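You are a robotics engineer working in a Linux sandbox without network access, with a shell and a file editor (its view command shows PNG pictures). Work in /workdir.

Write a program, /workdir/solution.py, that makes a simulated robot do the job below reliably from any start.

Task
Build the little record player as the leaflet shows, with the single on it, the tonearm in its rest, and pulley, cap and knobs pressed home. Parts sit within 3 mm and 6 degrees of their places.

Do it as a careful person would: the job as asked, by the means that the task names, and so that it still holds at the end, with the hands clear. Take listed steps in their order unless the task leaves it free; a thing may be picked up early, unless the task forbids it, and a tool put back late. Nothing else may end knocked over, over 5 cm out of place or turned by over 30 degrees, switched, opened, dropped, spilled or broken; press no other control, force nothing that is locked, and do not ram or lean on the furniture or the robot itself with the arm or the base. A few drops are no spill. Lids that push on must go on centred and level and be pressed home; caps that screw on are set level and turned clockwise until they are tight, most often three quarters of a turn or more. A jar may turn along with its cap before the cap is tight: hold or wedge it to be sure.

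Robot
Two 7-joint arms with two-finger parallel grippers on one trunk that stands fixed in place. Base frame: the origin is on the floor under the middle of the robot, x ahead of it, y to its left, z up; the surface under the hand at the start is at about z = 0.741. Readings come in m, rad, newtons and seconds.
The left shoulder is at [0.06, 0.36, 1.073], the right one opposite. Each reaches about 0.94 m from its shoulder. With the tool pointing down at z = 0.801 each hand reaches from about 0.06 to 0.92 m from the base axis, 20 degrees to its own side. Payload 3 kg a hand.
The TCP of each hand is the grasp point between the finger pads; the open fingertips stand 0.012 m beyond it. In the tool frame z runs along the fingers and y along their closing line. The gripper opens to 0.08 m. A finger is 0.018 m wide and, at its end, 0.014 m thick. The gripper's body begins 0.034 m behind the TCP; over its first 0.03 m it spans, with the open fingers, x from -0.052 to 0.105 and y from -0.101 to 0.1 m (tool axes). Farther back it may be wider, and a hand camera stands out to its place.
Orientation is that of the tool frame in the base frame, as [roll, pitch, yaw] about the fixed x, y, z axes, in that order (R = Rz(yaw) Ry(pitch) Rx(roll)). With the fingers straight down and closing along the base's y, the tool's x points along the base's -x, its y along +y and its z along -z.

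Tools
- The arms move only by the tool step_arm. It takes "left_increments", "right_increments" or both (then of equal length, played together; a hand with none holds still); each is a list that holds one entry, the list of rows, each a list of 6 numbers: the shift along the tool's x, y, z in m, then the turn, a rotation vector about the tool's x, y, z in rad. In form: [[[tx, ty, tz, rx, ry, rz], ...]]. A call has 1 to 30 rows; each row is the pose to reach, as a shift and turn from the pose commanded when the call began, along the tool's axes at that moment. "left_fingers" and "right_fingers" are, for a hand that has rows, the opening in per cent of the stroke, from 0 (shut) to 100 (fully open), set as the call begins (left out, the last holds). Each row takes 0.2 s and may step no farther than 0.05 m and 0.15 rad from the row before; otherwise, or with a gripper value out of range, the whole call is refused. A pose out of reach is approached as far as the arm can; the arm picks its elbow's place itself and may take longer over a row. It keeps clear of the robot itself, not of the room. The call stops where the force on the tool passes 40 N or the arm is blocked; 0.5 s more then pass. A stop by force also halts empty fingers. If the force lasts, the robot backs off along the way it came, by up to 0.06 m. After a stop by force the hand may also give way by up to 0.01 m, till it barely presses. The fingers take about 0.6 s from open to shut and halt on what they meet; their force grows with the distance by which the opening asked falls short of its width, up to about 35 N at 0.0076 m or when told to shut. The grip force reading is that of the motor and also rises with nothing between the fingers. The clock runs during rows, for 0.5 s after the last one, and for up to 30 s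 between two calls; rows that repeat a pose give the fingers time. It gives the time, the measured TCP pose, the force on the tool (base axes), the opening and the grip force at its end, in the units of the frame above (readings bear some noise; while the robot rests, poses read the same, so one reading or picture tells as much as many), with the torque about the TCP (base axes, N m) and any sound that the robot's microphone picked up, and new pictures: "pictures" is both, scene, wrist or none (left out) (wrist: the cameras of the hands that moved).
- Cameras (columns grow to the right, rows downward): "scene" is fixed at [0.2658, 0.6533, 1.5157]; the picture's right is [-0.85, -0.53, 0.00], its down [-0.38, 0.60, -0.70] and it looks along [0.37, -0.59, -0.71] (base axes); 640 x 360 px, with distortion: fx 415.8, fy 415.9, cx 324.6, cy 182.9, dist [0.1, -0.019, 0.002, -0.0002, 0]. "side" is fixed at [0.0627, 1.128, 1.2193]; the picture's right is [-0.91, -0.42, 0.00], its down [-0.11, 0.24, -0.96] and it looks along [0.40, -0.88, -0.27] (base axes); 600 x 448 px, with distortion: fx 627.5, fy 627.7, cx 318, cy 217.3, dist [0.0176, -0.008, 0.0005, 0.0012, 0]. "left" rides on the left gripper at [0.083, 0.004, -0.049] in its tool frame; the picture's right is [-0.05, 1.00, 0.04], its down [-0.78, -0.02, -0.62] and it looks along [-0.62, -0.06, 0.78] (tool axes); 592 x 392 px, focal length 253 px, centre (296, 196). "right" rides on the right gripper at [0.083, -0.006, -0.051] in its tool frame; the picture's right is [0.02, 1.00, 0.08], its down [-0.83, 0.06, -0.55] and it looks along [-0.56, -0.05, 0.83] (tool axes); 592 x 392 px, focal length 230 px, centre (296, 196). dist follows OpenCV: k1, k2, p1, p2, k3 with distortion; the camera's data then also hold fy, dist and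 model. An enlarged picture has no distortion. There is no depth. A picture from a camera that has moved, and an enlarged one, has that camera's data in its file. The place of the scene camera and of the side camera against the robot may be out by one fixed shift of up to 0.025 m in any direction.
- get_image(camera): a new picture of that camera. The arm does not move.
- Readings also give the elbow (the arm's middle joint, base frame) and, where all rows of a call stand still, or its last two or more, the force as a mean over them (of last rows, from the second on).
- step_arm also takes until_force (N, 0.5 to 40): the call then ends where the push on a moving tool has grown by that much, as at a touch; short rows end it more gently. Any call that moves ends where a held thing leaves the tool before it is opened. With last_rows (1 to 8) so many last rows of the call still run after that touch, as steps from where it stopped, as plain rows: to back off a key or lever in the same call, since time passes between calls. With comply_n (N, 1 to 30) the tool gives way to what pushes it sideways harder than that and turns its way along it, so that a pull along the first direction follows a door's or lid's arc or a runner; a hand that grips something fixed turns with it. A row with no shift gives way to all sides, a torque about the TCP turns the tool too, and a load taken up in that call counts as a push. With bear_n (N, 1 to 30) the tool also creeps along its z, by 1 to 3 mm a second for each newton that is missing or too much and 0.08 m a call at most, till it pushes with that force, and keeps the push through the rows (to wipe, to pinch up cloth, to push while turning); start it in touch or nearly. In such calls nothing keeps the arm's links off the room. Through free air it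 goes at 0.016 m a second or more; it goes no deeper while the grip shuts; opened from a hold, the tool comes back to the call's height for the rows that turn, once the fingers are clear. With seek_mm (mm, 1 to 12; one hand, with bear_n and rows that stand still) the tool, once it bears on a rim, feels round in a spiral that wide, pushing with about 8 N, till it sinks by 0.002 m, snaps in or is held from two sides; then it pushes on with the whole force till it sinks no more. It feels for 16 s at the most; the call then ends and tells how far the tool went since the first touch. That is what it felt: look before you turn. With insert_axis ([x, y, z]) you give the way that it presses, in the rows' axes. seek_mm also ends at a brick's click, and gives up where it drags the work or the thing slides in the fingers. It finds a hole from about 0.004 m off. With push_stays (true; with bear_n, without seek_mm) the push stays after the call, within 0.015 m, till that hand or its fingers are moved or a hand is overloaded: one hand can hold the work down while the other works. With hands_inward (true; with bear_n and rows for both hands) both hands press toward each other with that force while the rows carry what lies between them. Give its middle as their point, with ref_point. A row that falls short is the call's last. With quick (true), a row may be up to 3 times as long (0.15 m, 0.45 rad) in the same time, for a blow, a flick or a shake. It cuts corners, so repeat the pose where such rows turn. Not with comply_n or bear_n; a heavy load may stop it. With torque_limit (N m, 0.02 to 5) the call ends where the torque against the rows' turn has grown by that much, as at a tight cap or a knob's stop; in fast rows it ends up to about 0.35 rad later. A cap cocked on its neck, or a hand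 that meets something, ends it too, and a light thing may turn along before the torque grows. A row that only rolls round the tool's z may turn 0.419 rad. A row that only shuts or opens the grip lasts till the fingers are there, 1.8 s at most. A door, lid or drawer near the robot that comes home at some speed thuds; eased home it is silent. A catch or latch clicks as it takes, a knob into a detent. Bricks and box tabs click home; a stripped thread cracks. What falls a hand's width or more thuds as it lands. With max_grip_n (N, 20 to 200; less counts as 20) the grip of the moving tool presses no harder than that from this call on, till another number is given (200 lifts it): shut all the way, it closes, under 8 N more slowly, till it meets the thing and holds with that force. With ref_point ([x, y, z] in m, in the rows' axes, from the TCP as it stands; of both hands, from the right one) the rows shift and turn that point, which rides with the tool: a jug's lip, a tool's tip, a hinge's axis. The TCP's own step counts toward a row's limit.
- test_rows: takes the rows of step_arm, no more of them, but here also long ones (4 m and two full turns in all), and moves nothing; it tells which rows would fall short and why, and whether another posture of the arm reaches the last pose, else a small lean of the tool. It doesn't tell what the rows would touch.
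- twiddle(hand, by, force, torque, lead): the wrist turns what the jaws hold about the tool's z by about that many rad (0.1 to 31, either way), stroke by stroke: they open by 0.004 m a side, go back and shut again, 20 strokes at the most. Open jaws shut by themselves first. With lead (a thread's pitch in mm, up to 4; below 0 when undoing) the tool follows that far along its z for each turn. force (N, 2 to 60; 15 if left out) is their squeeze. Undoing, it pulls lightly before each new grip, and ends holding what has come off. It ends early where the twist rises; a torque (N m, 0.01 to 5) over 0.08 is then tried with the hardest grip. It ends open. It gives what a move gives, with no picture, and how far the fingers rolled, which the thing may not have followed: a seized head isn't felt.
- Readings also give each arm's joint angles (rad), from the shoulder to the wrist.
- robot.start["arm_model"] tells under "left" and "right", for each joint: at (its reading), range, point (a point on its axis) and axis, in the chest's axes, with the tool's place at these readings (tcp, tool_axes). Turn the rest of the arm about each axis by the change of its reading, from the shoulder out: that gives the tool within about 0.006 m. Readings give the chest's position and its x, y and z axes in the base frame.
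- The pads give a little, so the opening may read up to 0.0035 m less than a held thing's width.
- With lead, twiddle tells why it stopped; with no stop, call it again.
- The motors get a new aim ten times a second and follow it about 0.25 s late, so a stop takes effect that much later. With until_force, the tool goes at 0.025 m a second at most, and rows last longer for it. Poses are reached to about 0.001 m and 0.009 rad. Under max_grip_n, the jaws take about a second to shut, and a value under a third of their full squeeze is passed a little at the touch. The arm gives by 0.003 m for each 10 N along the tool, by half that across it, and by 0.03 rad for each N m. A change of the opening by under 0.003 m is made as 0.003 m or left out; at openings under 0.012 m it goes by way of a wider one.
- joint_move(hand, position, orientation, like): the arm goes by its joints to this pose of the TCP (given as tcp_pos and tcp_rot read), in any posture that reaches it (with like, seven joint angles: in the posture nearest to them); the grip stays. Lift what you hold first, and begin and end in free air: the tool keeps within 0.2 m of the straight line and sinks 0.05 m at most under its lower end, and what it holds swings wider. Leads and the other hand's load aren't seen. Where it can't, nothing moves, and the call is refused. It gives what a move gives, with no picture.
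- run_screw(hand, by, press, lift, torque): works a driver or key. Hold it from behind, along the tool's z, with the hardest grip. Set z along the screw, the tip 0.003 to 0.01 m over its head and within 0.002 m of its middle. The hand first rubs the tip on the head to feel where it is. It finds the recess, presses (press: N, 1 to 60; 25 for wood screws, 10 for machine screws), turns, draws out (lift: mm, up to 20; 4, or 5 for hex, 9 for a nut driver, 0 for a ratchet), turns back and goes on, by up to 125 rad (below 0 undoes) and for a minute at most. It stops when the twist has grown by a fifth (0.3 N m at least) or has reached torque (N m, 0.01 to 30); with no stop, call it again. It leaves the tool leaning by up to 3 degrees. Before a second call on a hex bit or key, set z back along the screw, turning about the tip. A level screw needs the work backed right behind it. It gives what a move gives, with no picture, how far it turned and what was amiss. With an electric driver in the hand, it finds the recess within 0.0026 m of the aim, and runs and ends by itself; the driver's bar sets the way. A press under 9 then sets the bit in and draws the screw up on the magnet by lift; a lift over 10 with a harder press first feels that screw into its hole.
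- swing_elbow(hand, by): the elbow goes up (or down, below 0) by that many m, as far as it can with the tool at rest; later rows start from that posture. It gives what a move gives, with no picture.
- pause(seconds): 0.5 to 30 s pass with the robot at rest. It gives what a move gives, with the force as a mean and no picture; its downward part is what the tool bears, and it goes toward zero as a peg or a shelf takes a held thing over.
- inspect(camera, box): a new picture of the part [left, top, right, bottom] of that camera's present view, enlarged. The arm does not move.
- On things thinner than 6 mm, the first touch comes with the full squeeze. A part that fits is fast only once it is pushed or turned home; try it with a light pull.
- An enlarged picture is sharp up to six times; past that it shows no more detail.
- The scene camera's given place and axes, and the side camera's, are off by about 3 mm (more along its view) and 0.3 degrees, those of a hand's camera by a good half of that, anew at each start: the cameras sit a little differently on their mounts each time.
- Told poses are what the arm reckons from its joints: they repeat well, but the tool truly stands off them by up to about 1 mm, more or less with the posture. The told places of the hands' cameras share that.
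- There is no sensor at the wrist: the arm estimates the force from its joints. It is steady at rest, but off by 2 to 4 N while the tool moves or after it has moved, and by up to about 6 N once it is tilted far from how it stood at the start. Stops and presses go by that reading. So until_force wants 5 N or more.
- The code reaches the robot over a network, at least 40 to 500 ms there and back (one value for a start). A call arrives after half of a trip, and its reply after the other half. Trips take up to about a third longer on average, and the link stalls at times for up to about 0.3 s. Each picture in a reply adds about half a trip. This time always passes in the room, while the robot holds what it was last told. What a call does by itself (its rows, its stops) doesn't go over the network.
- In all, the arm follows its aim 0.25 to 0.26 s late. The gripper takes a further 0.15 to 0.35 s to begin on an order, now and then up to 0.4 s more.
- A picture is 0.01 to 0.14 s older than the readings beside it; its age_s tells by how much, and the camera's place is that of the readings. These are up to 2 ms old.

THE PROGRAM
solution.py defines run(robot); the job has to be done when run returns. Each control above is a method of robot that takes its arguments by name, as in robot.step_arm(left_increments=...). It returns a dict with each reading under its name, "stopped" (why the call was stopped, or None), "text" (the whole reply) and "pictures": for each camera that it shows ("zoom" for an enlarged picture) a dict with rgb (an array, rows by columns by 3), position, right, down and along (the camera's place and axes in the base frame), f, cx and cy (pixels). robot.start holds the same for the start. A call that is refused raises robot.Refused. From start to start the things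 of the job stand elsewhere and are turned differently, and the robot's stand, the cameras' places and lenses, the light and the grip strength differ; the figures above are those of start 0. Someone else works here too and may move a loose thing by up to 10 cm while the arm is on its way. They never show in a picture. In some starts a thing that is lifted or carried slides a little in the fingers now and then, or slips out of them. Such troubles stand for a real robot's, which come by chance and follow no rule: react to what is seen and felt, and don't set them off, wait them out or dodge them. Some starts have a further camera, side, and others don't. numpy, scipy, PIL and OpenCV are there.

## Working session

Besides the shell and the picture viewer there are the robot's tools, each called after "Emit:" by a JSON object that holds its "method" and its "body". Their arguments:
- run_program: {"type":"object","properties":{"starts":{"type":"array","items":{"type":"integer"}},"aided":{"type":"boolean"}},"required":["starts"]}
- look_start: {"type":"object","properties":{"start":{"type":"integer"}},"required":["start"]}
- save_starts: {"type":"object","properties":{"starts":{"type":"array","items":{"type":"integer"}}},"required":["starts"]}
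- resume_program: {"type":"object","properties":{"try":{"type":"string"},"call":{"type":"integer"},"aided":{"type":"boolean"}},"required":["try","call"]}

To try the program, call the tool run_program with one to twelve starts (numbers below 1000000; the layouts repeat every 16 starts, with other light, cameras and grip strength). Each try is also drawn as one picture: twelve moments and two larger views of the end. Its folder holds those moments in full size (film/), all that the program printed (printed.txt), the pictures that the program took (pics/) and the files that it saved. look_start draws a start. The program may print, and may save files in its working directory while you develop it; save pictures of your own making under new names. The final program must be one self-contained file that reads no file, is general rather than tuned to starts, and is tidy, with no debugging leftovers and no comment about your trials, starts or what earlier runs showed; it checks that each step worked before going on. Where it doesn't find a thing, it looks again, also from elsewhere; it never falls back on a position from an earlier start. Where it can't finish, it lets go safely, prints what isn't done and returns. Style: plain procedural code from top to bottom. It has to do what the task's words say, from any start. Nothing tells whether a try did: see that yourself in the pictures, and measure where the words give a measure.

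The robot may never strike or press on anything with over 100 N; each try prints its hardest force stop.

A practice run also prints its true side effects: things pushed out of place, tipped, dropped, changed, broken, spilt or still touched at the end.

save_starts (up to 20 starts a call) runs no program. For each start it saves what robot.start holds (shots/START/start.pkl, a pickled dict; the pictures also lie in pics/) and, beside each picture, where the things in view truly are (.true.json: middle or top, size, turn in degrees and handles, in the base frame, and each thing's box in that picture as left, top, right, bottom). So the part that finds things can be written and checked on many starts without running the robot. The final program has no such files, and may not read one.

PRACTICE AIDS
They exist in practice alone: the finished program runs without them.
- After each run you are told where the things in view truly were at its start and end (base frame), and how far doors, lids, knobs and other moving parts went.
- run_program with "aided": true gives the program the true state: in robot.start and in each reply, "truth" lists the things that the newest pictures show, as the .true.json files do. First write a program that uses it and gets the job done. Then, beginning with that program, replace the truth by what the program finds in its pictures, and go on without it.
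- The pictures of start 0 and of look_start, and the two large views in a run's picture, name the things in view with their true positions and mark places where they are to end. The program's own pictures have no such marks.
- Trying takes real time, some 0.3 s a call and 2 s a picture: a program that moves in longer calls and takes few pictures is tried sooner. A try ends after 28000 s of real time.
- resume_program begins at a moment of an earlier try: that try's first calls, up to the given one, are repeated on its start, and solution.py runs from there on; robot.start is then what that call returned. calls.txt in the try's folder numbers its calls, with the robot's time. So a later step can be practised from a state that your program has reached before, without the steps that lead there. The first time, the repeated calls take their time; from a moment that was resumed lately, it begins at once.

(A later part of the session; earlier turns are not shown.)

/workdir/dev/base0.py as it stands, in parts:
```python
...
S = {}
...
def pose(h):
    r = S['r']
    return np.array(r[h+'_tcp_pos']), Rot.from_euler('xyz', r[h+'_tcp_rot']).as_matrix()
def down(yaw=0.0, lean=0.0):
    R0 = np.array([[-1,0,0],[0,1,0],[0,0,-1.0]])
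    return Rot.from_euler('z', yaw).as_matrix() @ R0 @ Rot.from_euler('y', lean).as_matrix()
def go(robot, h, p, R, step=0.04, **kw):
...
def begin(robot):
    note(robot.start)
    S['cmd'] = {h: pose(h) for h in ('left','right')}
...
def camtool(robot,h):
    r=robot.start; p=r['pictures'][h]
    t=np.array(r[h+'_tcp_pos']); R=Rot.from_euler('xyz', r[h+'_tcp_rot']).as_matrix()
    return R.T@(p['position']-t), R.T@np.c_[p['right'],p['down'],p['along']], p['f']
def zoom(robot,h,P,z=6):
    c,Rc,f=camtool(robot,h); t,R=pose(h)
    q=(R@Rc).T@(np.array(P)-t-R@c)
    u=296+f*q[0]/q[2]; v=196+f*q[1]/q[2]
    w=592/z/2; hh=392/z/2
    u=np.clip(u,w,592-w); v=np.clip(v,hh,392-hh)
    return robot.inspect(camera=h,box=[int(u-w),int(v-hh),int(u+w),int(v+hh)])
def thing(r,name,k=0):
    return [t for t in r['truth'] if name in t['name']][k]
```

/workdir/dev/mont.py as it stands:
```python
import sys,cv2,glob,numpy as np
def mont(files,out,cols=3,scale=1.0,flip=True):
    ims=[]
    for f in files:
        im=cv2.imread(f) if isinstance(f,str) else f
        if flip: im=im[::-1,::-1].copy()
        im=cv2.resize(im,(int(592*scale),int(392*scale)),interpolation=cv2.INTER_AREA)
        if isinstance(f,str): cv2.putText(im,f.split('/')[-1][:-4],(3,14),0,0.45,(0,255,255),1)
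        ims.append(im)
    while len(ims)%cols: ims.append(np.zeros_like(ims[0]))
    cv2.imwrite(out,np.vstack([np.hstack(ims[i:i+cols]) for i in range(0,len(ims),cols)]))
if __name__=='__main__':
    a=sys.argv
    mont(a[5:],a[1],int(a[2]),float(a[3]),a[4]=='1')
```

```bash
cd /workdir && python3 dev/mont.py view/m.png 3 1 1 runs/003_start0/pics/*zoom.png; cat > dev/short.py <<'EOF'
import json,sys,pickle
short={'record player plinth':'plinth','idler wheel':'idler','white bearing ring':'ring','spoked platter':'platter','yellow single adaptor':'adaptor','vinyl single':'single','arm pillar':'pillar','red arm rest':'rest','tonearm':'arm','brass counterweight':'cw','motor pulley':'pulley','steel pivot cap':'cap','cream knob':'knob','record player leaflet':'leaflet','record player project board':'board'}
for s in sys.argv[1:]:
    t=json.load(open(f'shots/{s}/pics/000_scene.true.json'))['things']
    d=pickle.load(open(f'shots/{s}/start.pkl','rb'))
    print('start',s,d['left_tcp_pos'],list(d['pictures']))
    o=[]
    for x in t:
        if 'size' not in x: continue
        o.append('%s(%.3f,%.3f,%.3f y%d%s)'%(short.get(x['name'],x['name']),x['centre'][0],x['centre'][1],x['foot_top_z'][0],x['yaw'],' T%d'%x['tilt'] if x['tilt'] else '')+(str(x['size']) if 'plinth' in x['name'] else ''))
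    print('  ',' '.join(o))
EOF
python3 dev/short.py 0 16 32 3 19 5003
```

```text
start 0 [0.6556, 0.2352, 1.0855] ['scene', 'right', 'left', 'side']
   plinth(0.624,-0.043,0.751 y-90)[0.273, 0.207, 0.093] idler(0.466,0.268,0.751 y49) ring(0.456,0.204,0.751 y-23) platter(0.644,0.223,0.751 y167) adaptor(0.470,0.152,0.751 y-76) single(0.642,-0.300,0.784 y-104) pillar(0.441,-0.213,0.751 y-116) rest(0.417,-0.446,0.741 y-120) arm(0.471,-0.009,0.762 y-180) cw(0.484,0.308,0.751 y-11) pulley(0.588,-0.380,0.751 y40 T90) cap(0.589,-0.223,0.751 y-4) knob(0.423,-0.276,0.741 y144) knob(0.453,-0.373,0.751 y-7) leaflet(0.907,0.164,0.741 y-98) board(0.589,-0.029,0.741 y-90)
start 16 [0.6111, 0.2623, 1.0742] ['scene', 'right', 'left', 'side']
   plinth(0.624,-0.043,0.751 y-90)[0.273, 0.207, 0.093] idler(0.466,0.268,0.751 y49) ring(0.456,0.204,0.751 y-23) platter(0.644,0.223,0.751 y167) adaptor(0.470,0.152,0.751 y-76) single(0.642,-0.300,0.784 y-104) pillar(0.441,-0.213,0.751 y-116) rest(0.417,-0.446,0.741 y-120) arm(0.471,-0.009,0.762 y-180) cw(0.484,0.308,0.751 y-11) pulley(0.588,-0.380,0.751 y40 T90) cap(0.589,-0.223,0.751 y-4) knob(0.422,-0.276,0.741 y144) knob(0.453,-0.373,0.751 y-7) board(0.589,-0.029,0.741 y-90) leaflet(0.907,0.164,0.741 y-98)
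start 32 [0.4942, 0.2391, 1.0933] ['scene', 'right', 'left', 'side']
   plinth(0.624,-0.043,0.751 y-90)[0.273, 0.207, 0.093] idler(0.466,0.268,0.751 y49) ring(0.456,0.204,0.751 y-23) platter(0.644,0.223,0.751 y167) adaptor(0.470,0.152,0.751 y-76) single(0.642,-0.300,0.784 y-104) pillar(0.441,-0.213,0.751 y-116) rest(0.417,-0.446,0.741 y-120) arm(0.471,-0.009,0.762 y-180) cw(0.484,0.308,0.751 y-11) pulley(0.588,-0.380,0.751 y40 T90) cap(0.589,-0.223,0.751 y-4) knob(0.422,-0.276,0.741 y144) knob(0.453,-0.373,0.751 y-7) board(0.589,-0.029,0.741 y-90)
start 3 [0.5414, 0.1495, 1.0594] ['scene', 'right', 'left', 'side']
   plinth(0.641,0.001,0.754 y-105)[0.283, 0.215, 0.097] idler(0.546,0.286,0.754 y-37) ring(0.722,0.350,0.754 y-9) platter(0.716,0.235,0.754 y-87) adaptor(0.536,0.206,0.754 y-128) single(0.637,-0.296,0.788 y102) pillar(0.595,-0.441,0.741 y172 T90) rest(0.456,-0.102,0.754 y109) arm(0.495,0.026,0.765 y174) cw(0.443,-0.285,0.754 y-72) pulley(0.585,0.348,0.754 y-152 T90) cap(0.508,-0.208,0.754 y178) knob(0.516,-0.167,0.754 y145) knob(0.430,-0.322,0.754 y136) board(0.614,-0.007,0.744 y-96)
start 19 [0.4812, 0.0661, 1.0384] ['scene', 'right', 'left', 'side']
   plinth(0.641,0.001,0.754 y-105)[0.283, 0.215, 0.097] idler(0.546,0.286,0.754 y-37) ring(0.722,0.350,0.754 y-9) platter(0.716,0.235,0.754 y-87) adaptor(0.536,0.206,0.754 y-128) single(0.637,-0.296,0.788 y102) pillar(0.595,-0.441,0.741 y172 T90) rest(0.456,-0.102,0.754 y109) arm(0.495,0.026,0.765 y174) cw(0.443,-0.285,0.754 y-72) pulley(0.585,0.348,0.754 y-152 T90) cap(0.508,-0.208,0.754 y178) knob(0.516,-0.167,0.754 y145) knob(0.430,-0.322,0.754 y136) board(0.614,-0.007,0.744 y-96)
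start 5003 [0.639, 0.2071, 1.0139] ['scene', 'right', 'left', 'side']
   plinth(0.655,-0.021,0.742 y-93)[0.286, 0.217, 0.098] idler(0.477,0.074,0.742 y57) ring(0.477,0.123,0.742 y20) platter(0.665,0.296,0.742 y88) adaptor(0.533,0.167,0.742 y-82) single(0.678,-0.304,0.776 y87) pillar(0.482,-0.115,0.742 y68) rest(0.448,-0.283,0.732 y-158) arm(0.511,0.019,0.741 y-13 T6) cw(0.573,-0.238,0.742 y-139) pulley(0.495,0.268,0.742 y-39 T90) cap(0.523,-0.309,0.742 y55) knob(0.475,-0.176,0.742 y-30) knob(0.770,-0.219,0.742 y139) leaflet(0.947,0.168,0.732 y-95) board(0.629,-0.019,0.732 y-91)
```

View /workdir/view/m.png

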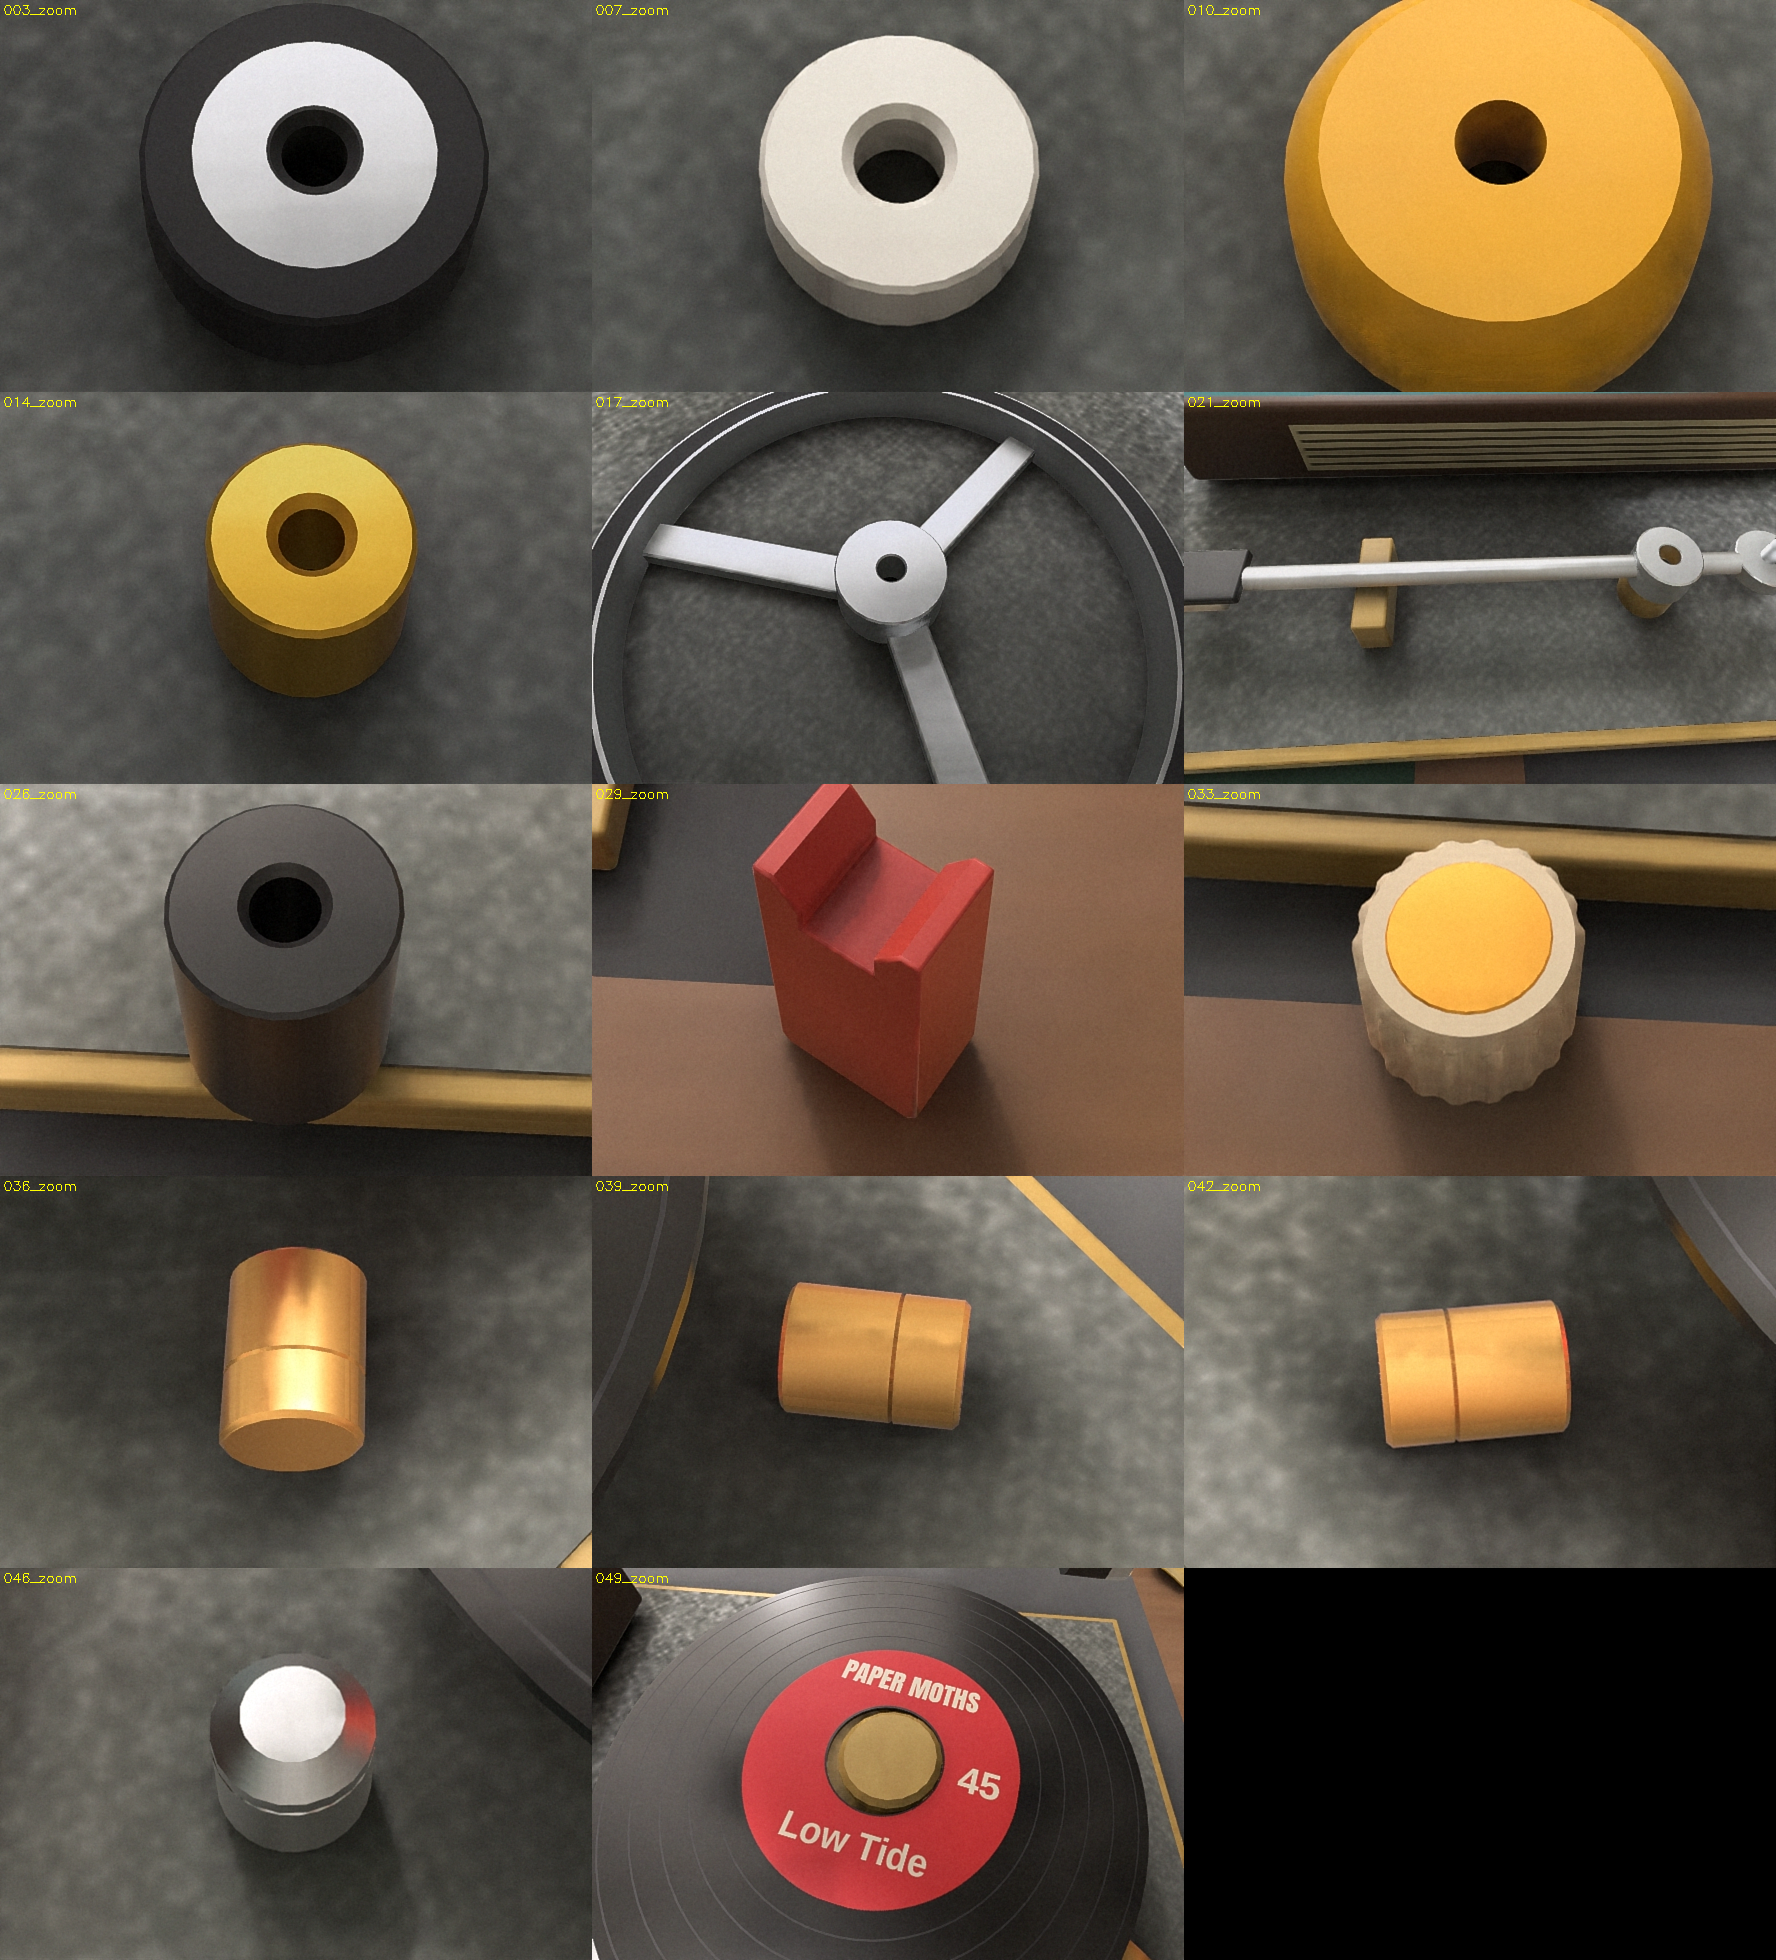

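```bash
cd /workdir && cat dev/base0.py > solution.py; cat >> solution.py <<'EOF'
LOG=[]
def keep(tag,h,r):
    p=r['pictures'].get('zoom') or r['pictures'][h]
    LOG.append((tag,h,pose(h),p))
def run(robot):
    begin(robot)
    go(robot,'left',[0.5,0.4,1.05],down(0))
    h='right'
    feats={'spindle':[0.623,-0.008,0.81],'pivot':[0.693,-0.143,0.82],'idler':[0.697,-0.087,0.803],'socket':[0.603,-0.143,0.80],'tone':[0.542,-0.095,0.80],'volume':[0.542,0.07,0.80]}
    for yaw in (0,1.2,-1.2):
        go(robot,h,[0.66,-0.043,1.0],down(yaw))
        keep('plinth',h,robot.get_image(camera=h))
        for n,c in feats.items():
            c=np.array(c)
            go(robot,h,c+Rot.from_euler('z',yaw).apply([-0.02,0,0.06]),down(yaw))
            keep(n,h,zoom(robot,h,c,3.5 if n in('spindle','pivot') else 5))
    for n,c in {'head':[0.468,0.068,0.77],'tail':[0.475,-0.075,0.775]}.items():
        for yaw in (0,1.2,-1.2):
            c=np.array(c)
            go(robot,h,c+Rot.from_euler('z',yaw).apply([-0.02,0,0.07]),down(yaw))
            keep(n,h,zoom(robot,h,c,4))
    # look at the right hand with the left camera
    go(robot,h,[0.5,-0.1,1.05],down(0),fingers=30)
    go(robot,'left',[0.5,0.15,1.05],down(-1.57,-0.7))
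    keep('hand','left',zoom(robot,'left',[0.48,-0.1,1.12],1.5))
    keep('hand','left',zoom(robot,'left',[0.5,-0.1,1.06],6))
    go(robot,h,[0.5,-0.1,1.05],down(1.57))
    keep('hand','left',zoom(robot,'left',[0.5,-0.1,1.12],1.5))
    keep('hand','left',zoom(robot,'left',[0.5,-0.1,1.06],6))
    keep('hand','right',zoom(robot,'right',[0.5,-0.1,1.05],3))
    pickle.dump(LOG,open('log.pkl','wb'))
EOF
```

```text
(no output)
```

Emit:
{"method": "run_program", "body": {"starts": [0]}}

```text
start 0: the program ran to its end; ended at 76 s after 63 calls; force stops 0; side effects: none; picture: runs/005_start0/film.png
truly, at the start (base frame, m): record player plinth middle [0.624, -0.043, 0.797], turned -90.0 degrees; idler wheel middle [0.466, 0.268, 0.755], turned 49.0 degrees; white bearing ring middle [0.456, 0.204, 0.754], turned -23.0 degrees; spoked platter middle [0.644, 0.223, 0.758], turned 167.0 degrees; yellow single adaptor middle [0.47, 0.152, 0.757], turned -76.0 degrees; vinyl single middle [0.642, -0.3, 0.785], turned -104.0 degrees; arm pillar middle [0.441, -0.213, 0.765], turned -116.0 degrees; red arm rest middle [0.417, -0.446, 0.76], turned -120.0 degrees; tonearm middle [0.471, -0.009, 0.773], turned -180.0 degrees; brass counterweight middle [0.484, 0.308, 0.757], turned -11.0 degrees; motor pulley middle [0.588, -0.38, 0.757], turned 40.0 degrees; steel pivot cap middle [0.589, -0.223, 0.758], turned -4.0 degrees; cream knob middle [0.423, -0.276, 0.749], turned 144.0 degrees; cream knob middle [0.453, -0.373, 0.758], turned -7.0 degrees; record player leaflet middle [0.907, 0.164, 0.878], turned -98.0 degrees; record player project board middle [0.589, -0.029, 0.765], turned -90.0 degrees
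truly, at the end (base frame, m): record player plinth middle [0.624, -0.043, 0.797], turned -90.0 degrees; idler wheel middle [0.466, 0.268, 0.755], turned 49.0 degrees; white bearing ring middle [0.456, 0.204, 0.754], turned -23.0 degrees; spoked platter middle [0.644, 0.223, 0.758], turned 167.0 degrees; yellow single adaptor middle [0.47, 0.152, 0.757], turned -76.0 degrees; vinyl single middle [0.642, -0.3, 0.785], turned -104.0 degrees; arm pillar middle [0.441, -0.213, 0.765], turned -116.0 degrees; red arm rest middle [0.417, -0.446, 0.76], turned -120.0 degrees; tonearm middle [0.471, -0.009, 0.773], turned -180.0 degrees; brass counterweight middle [0.484, 0.308, 0.757], turned -11.0 degrees; motor pulley middle [0.588, -0.38, 0.757], turned 40.0 degrees; steel pivot cap middle [0.589, -0.223, 0.758], turned -4.0 degrees; cream knob middle [0.423, -0.276, 0.749], turned 144.0 degrees; cream knob middle [0.453, -0.373, 0.758], turned -7.0 degrees; record player project board middle [0.589, -0.029, 0.765], turned -90.0 degrees
```

```bash
cd /workdir && ls runs/005_start0; f=(runs/005_start0/pics/*zoom.png); python3 dev/mont.py view/m.png 3 0.9 1 ${f[@]:0:6} ${f[@]:18:6};  python3 dev/mont.py view/m2.png 3 1 1 ${f[@]:24:5} $(ls runs/005_start0/pics/*right.png | sed -n 2p)
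```

```text
calls.txt
film
film.png
log.pkl
pics
printed.txt
solution.py
```

View /workdir/view/m.png

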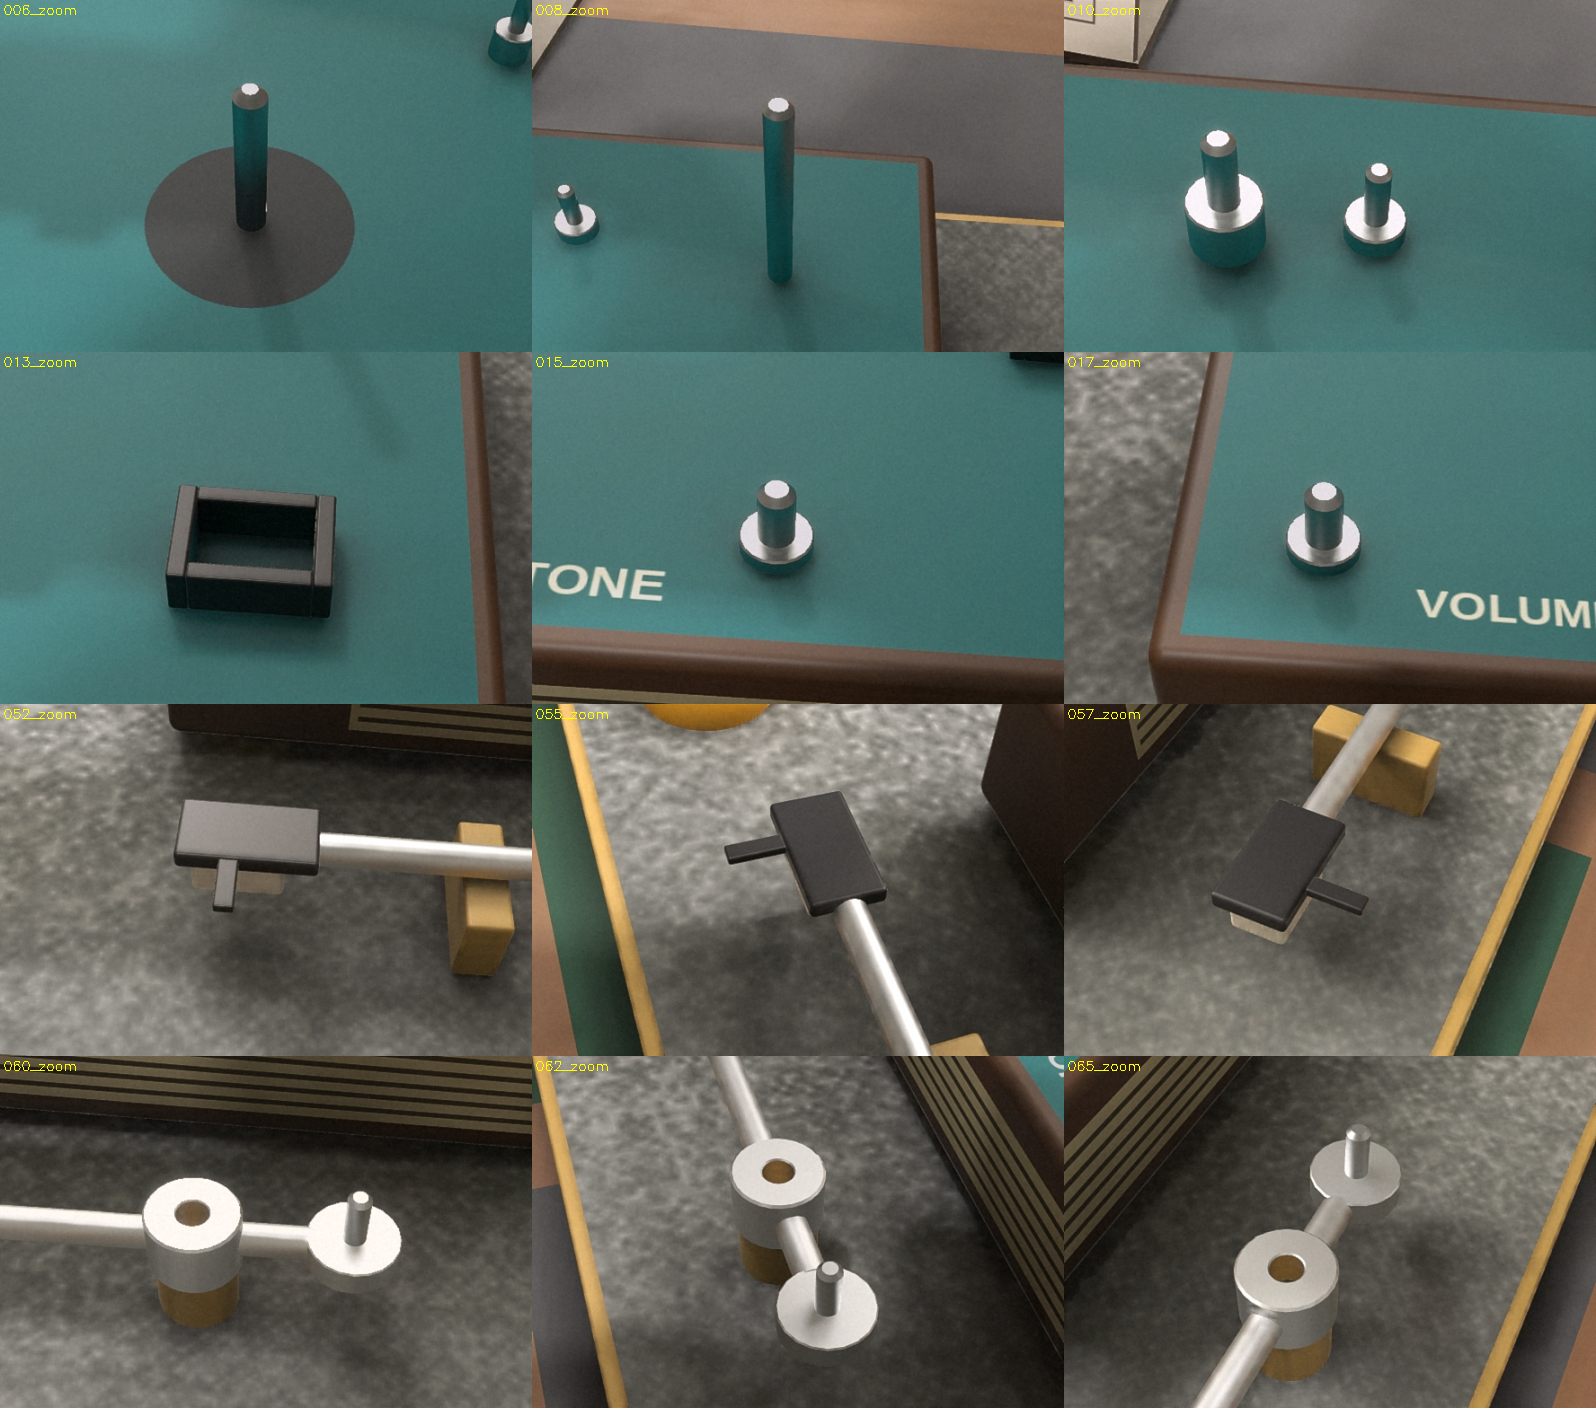

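View /workdir/view/m2.png

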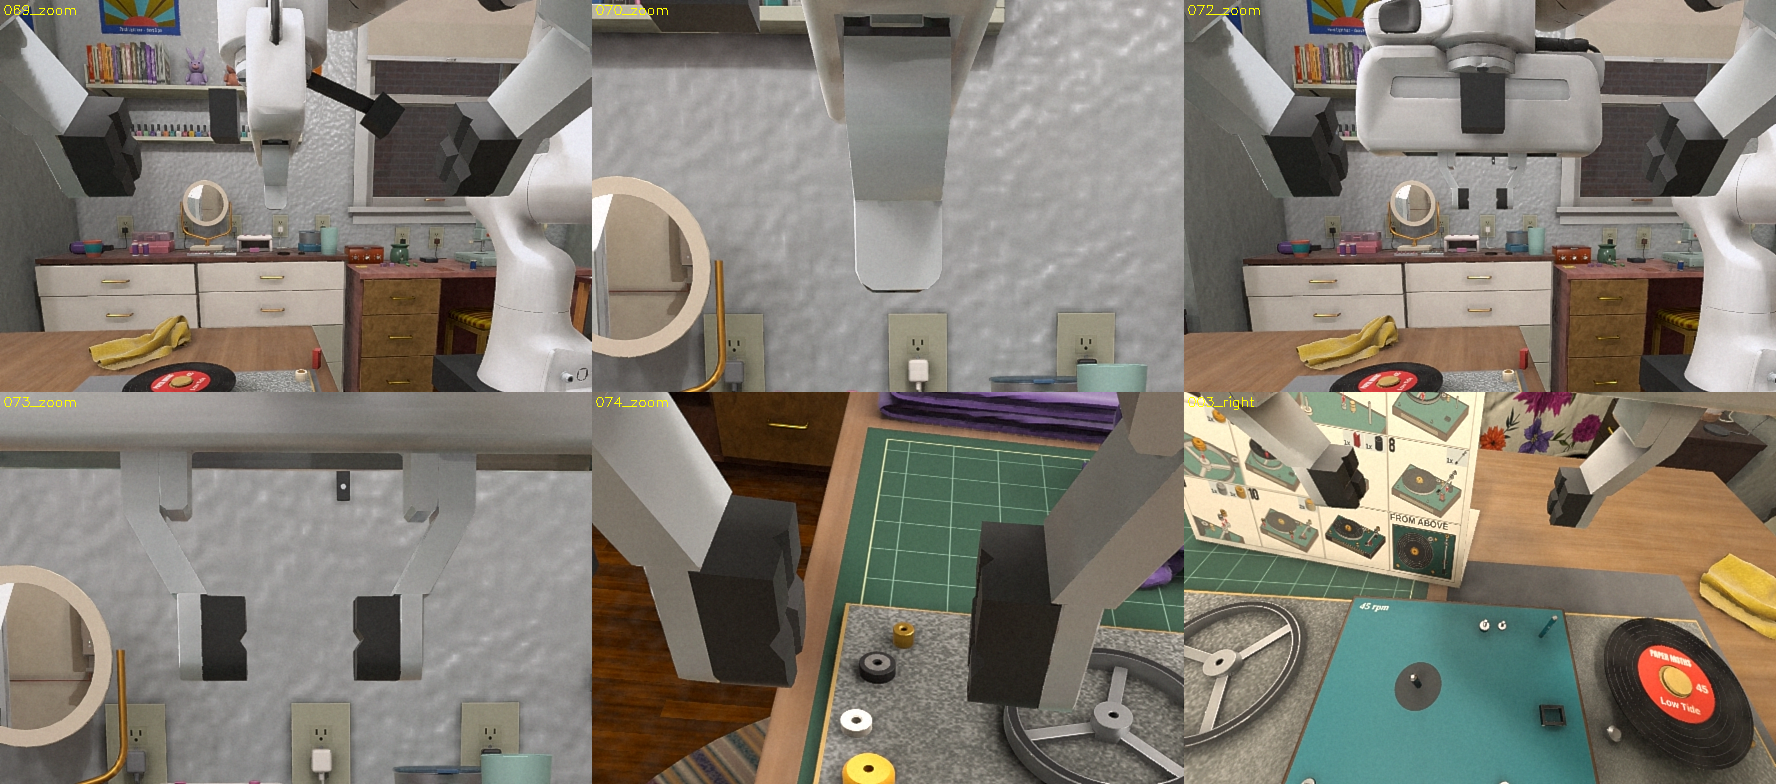

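```bash
cd /workdir && cat > dev/ba0.py <<'EOF'
import pickle,numpy as np,cv2
from scipy.optimize import least_squares
from scipy.spatial.transform import Rotation as Rot
L=pickle.load(open('runs/005_start0/log.pkl','rb'))
def ray(p,uv):
    d=p['right']*(uv[0]+.5-p['cx'])/p['f']+p['down']*(uv[1]+.5-p['cy'])/p['f']+p['along']; return d/np.linalg.norm(d)
obs=[]
for tag,h,(t,R),p in L:
    if tag not in('spindle','pivot','idler','tone','volume'): continue
    g=p['rgb'].min(2)
    n,lab,st,cen=cv2.connectedComponentsWithStats((g>160).astype(np.uint8))
    c=[(cen[i],st[i]) for i in range(1,n) if 60<st[i,4]<800 and st[i,4]>0.68*st[i,2]*st[i,3] and abs(cen[i][0]-296)<110 and 0.6<st[i,2]/st[i,3]<1.8]
    print(tag,[(x.round(1).tolist(),int(s[4])) for x,s in c])
    if tag=='idler':
        c.sort(key=lambda a:-a[1][4]); 
        if len(c)==2:
            ys=[(p['position']+ray(p,x[0])*(0.81-p['position'][2])/ray(p,x[0])[2])[1] for x in c]
            o=np.argsort(ys); obs.append(('motor',t,R,p,c[o[0]][0])); obs.append(('idler',t,R,p,c[o[1]][0]))
    elif len(c)>=1:
        c.sort(key=lambda a:abs(a[0][0]-296)); obs.append((tag,t,R,p,c[0][0]))
names=sorted(set(o[0] for o in obs))
def res(x,prior=True):
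    out=[]
    for n,t,R,p,uv in obs:
        P=x[6+3*names.index(n):][:3]
        c=p['position']+R@x[:3]; Rc=R@Rot.from_rotvec(x[3:6]).as_matrix()@R.T@np.c_[p['right'],p['down'],p['along']]
        q=Rc.T@(P-c); out+=list((np.array([p['cx'],p['cy']])-.5+p['f']*q[:2]/q[2]-uv)*q[2]/p['f']*1000)
    return np.r_[out,x[:3]/0.002*0.1,x[3:6]/0.004*0.1]
x0=np.r_[np.zeros(6),np.tile([0.62,-0.05,0.8],len(names))]
s=least_squares(res,x0)
print(s.x[:3]*1000,np.degrees(s.x[3:6])); print(s.fun.round(2))
for i,n in enumerate(names):
    P=s.x[6+3*i:][:3]; print(n,P.round(4),(np.array([-(P[1]+0.043),P[0]-0.624,P[2]-0.7507])/0.941*1000).round(1))
EOF
python3 dev/ba0.py
```

```text
spindle [([313.2, 292.4], 193)]
pivot [([317.2, 274.7], 285)]
idler [([240.5, 202.6], 207)]
tone [([319.1, 238.7], 432)]
volume [([302.0, 236.3], 431)]
spindle []
pivot []
idler [([300.0, 175.1], 203)]
tone []
volume [([190.1, 303.6], 72)]
spindle []
pivot []
idler []
tone []
volume []
[-1.41723105 15.25433615  0.04519445] [-0.40720986  0.00695477 -0.35242877]
[ 0.    0.    0.   -0.   -0.    0.    0.01  0.04  0.02 -0.04 -0.07  0.76
  0.   -0.18  0.   -0.15]
pivot [ 2.5594  0.0742 -0.8653] [ -124.5  2056.7 -1717.3]
spindle [ 18.6888   1.9464 -14.7084] [ -2114.1  19197.4 -16428.4]
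tone [-2.527  -0.3689  3.9248] [  346.4 -3348.6  3373.1]
volume [0.5446 0.0874 0.8053] [-138.6  -84.3   58. ]
```

```bash
cd /workdir && f=(runs/005_start0/pics/*zoom.png); python3 dev/mont.py view/m.png 4 0.6 1 ${f[@]:6:12}
```

```text
(no output)
```

View /workdir/view/m.png

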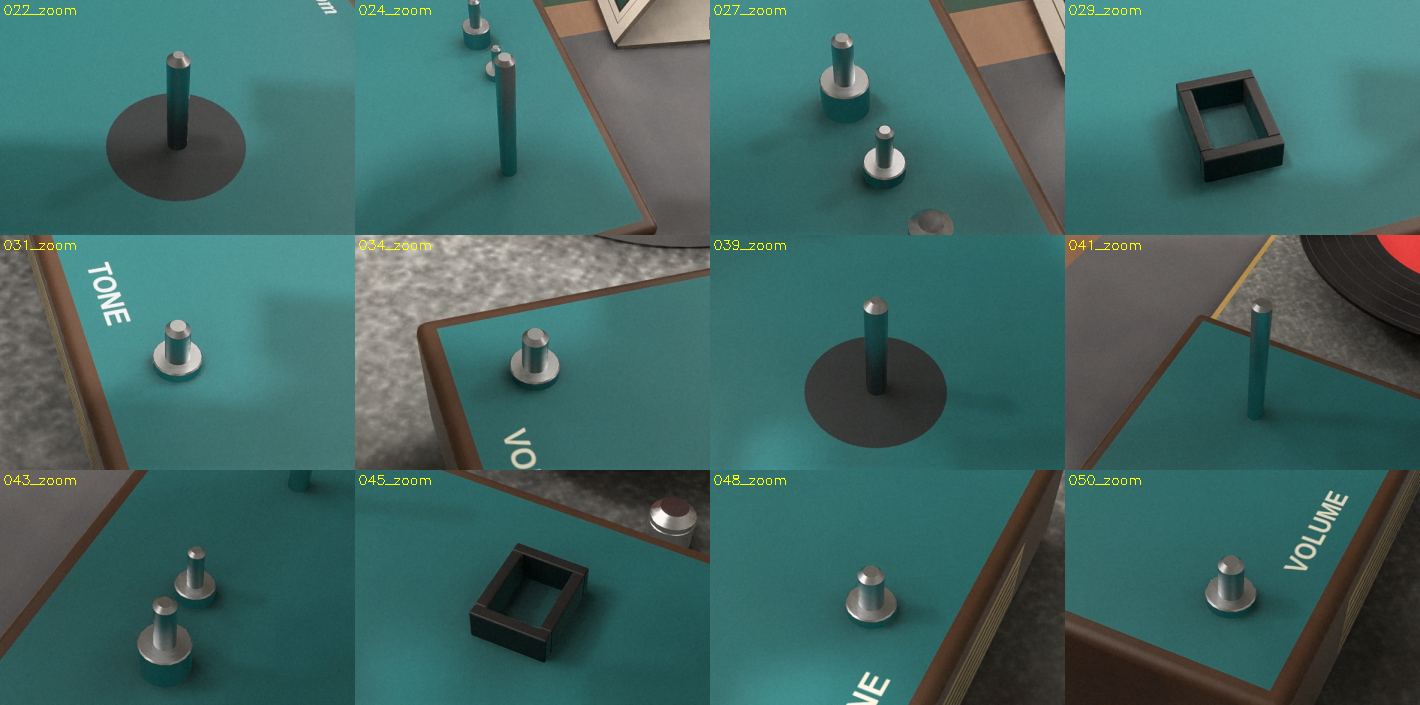

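```bash
cd /workdir && cat dev/base0.py > solution.py; cat >> solution.py <<'EOF'
LOG=[]
def keep(tag,h,r):
    p=r['pictures'].get('zoom') or r['pictures'][h]
    LOG.append((tag,h,pose(h),p,S['r'][h+'_gripper_width'],S['r'][h+'_joint angles']))
def camgo(robot,h,cam,R):
    c,Rc,f=camtool(robot,h)
    r=go(robot,h,np.array(cam)-R@c,R)
    e=np.linalg.norm(pose(h)[0]-S['cmd'][h][0])
    if e>0.003: print('short',h,cam,e,r['text'][-300:]); S['cmd'][h]=pose(h)
def run(robot):
    begin(robot); t0=time.time()
    T=robot.start['truth']
    pl=thing(robot.start,'plinth'); c=np.array(pl['centre']); z0=pl['foot_top_z'][0]
    go(robot,'left',[0.45,0.42,1.1],down(0)); go(robot,'right',[0.45,-0.48,1.1],down(0))
    for h,sg in(('left',1),('right',-1)):
        camgo(robot,h,[0.5,0.2*sg-0.03,1.25],down(0,0.3))
        keep('over',h,robot.get_image(camera=h))
        for k,(dx,dy) in enumerate([(-0.17,0.39),(-0.17,0.27),(-0.17,0.15),(-0.17,0.03),(0.0,0.03),(0.0,0.15),(0.0,0.27),(0.0,0.39)]):
            camgo(robot,h,[c[0]+dx,c[1]+dy*sg,z0+0.34],down(0,0.35))
            keep('survey',h,zoom(robot,h,[c[0]+dx+(0.03 if dx==0 else 0),c[1]+dy*sg,z0],1.9))
            if k in(2,4): keep('pads',h,zoom(robot,h,pose(h)[0],1.7))
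        camgo(robot,h,[c[0]-0.16,c[1]+0.05*sg,z0+0.27],down(0,0))
        keep('plinth',h,zoom(robot,h,c,1.6))
        for t in T:
            if 'size' not in t or t['name'].startswith('record'): continue
            p=np.array(t['centre'])
            if (p[1]-c[1])*sg<0: continue
            big=max(t['size'])>0.1
            for dx,dy in((-0.03,0.03),(-0.11,-0.03)):
                camgo(robot,h,[p[0]+dx,p[1]+dy,z0+0.17],down(0,0.3 if big and dx>-0.05 else 0))
                keep(t['name'],h,zoom(robot,h,p,1.7 if big else 4))
        go(robot,h,[0.45,0.45*sg-0.03,1.1],down(0))
    pickle.dump((T,LOG),open('log.pkl','wb'))
    print('real',time.time()-t0, t0%10000)
EOF
```

```text
(no output)
```

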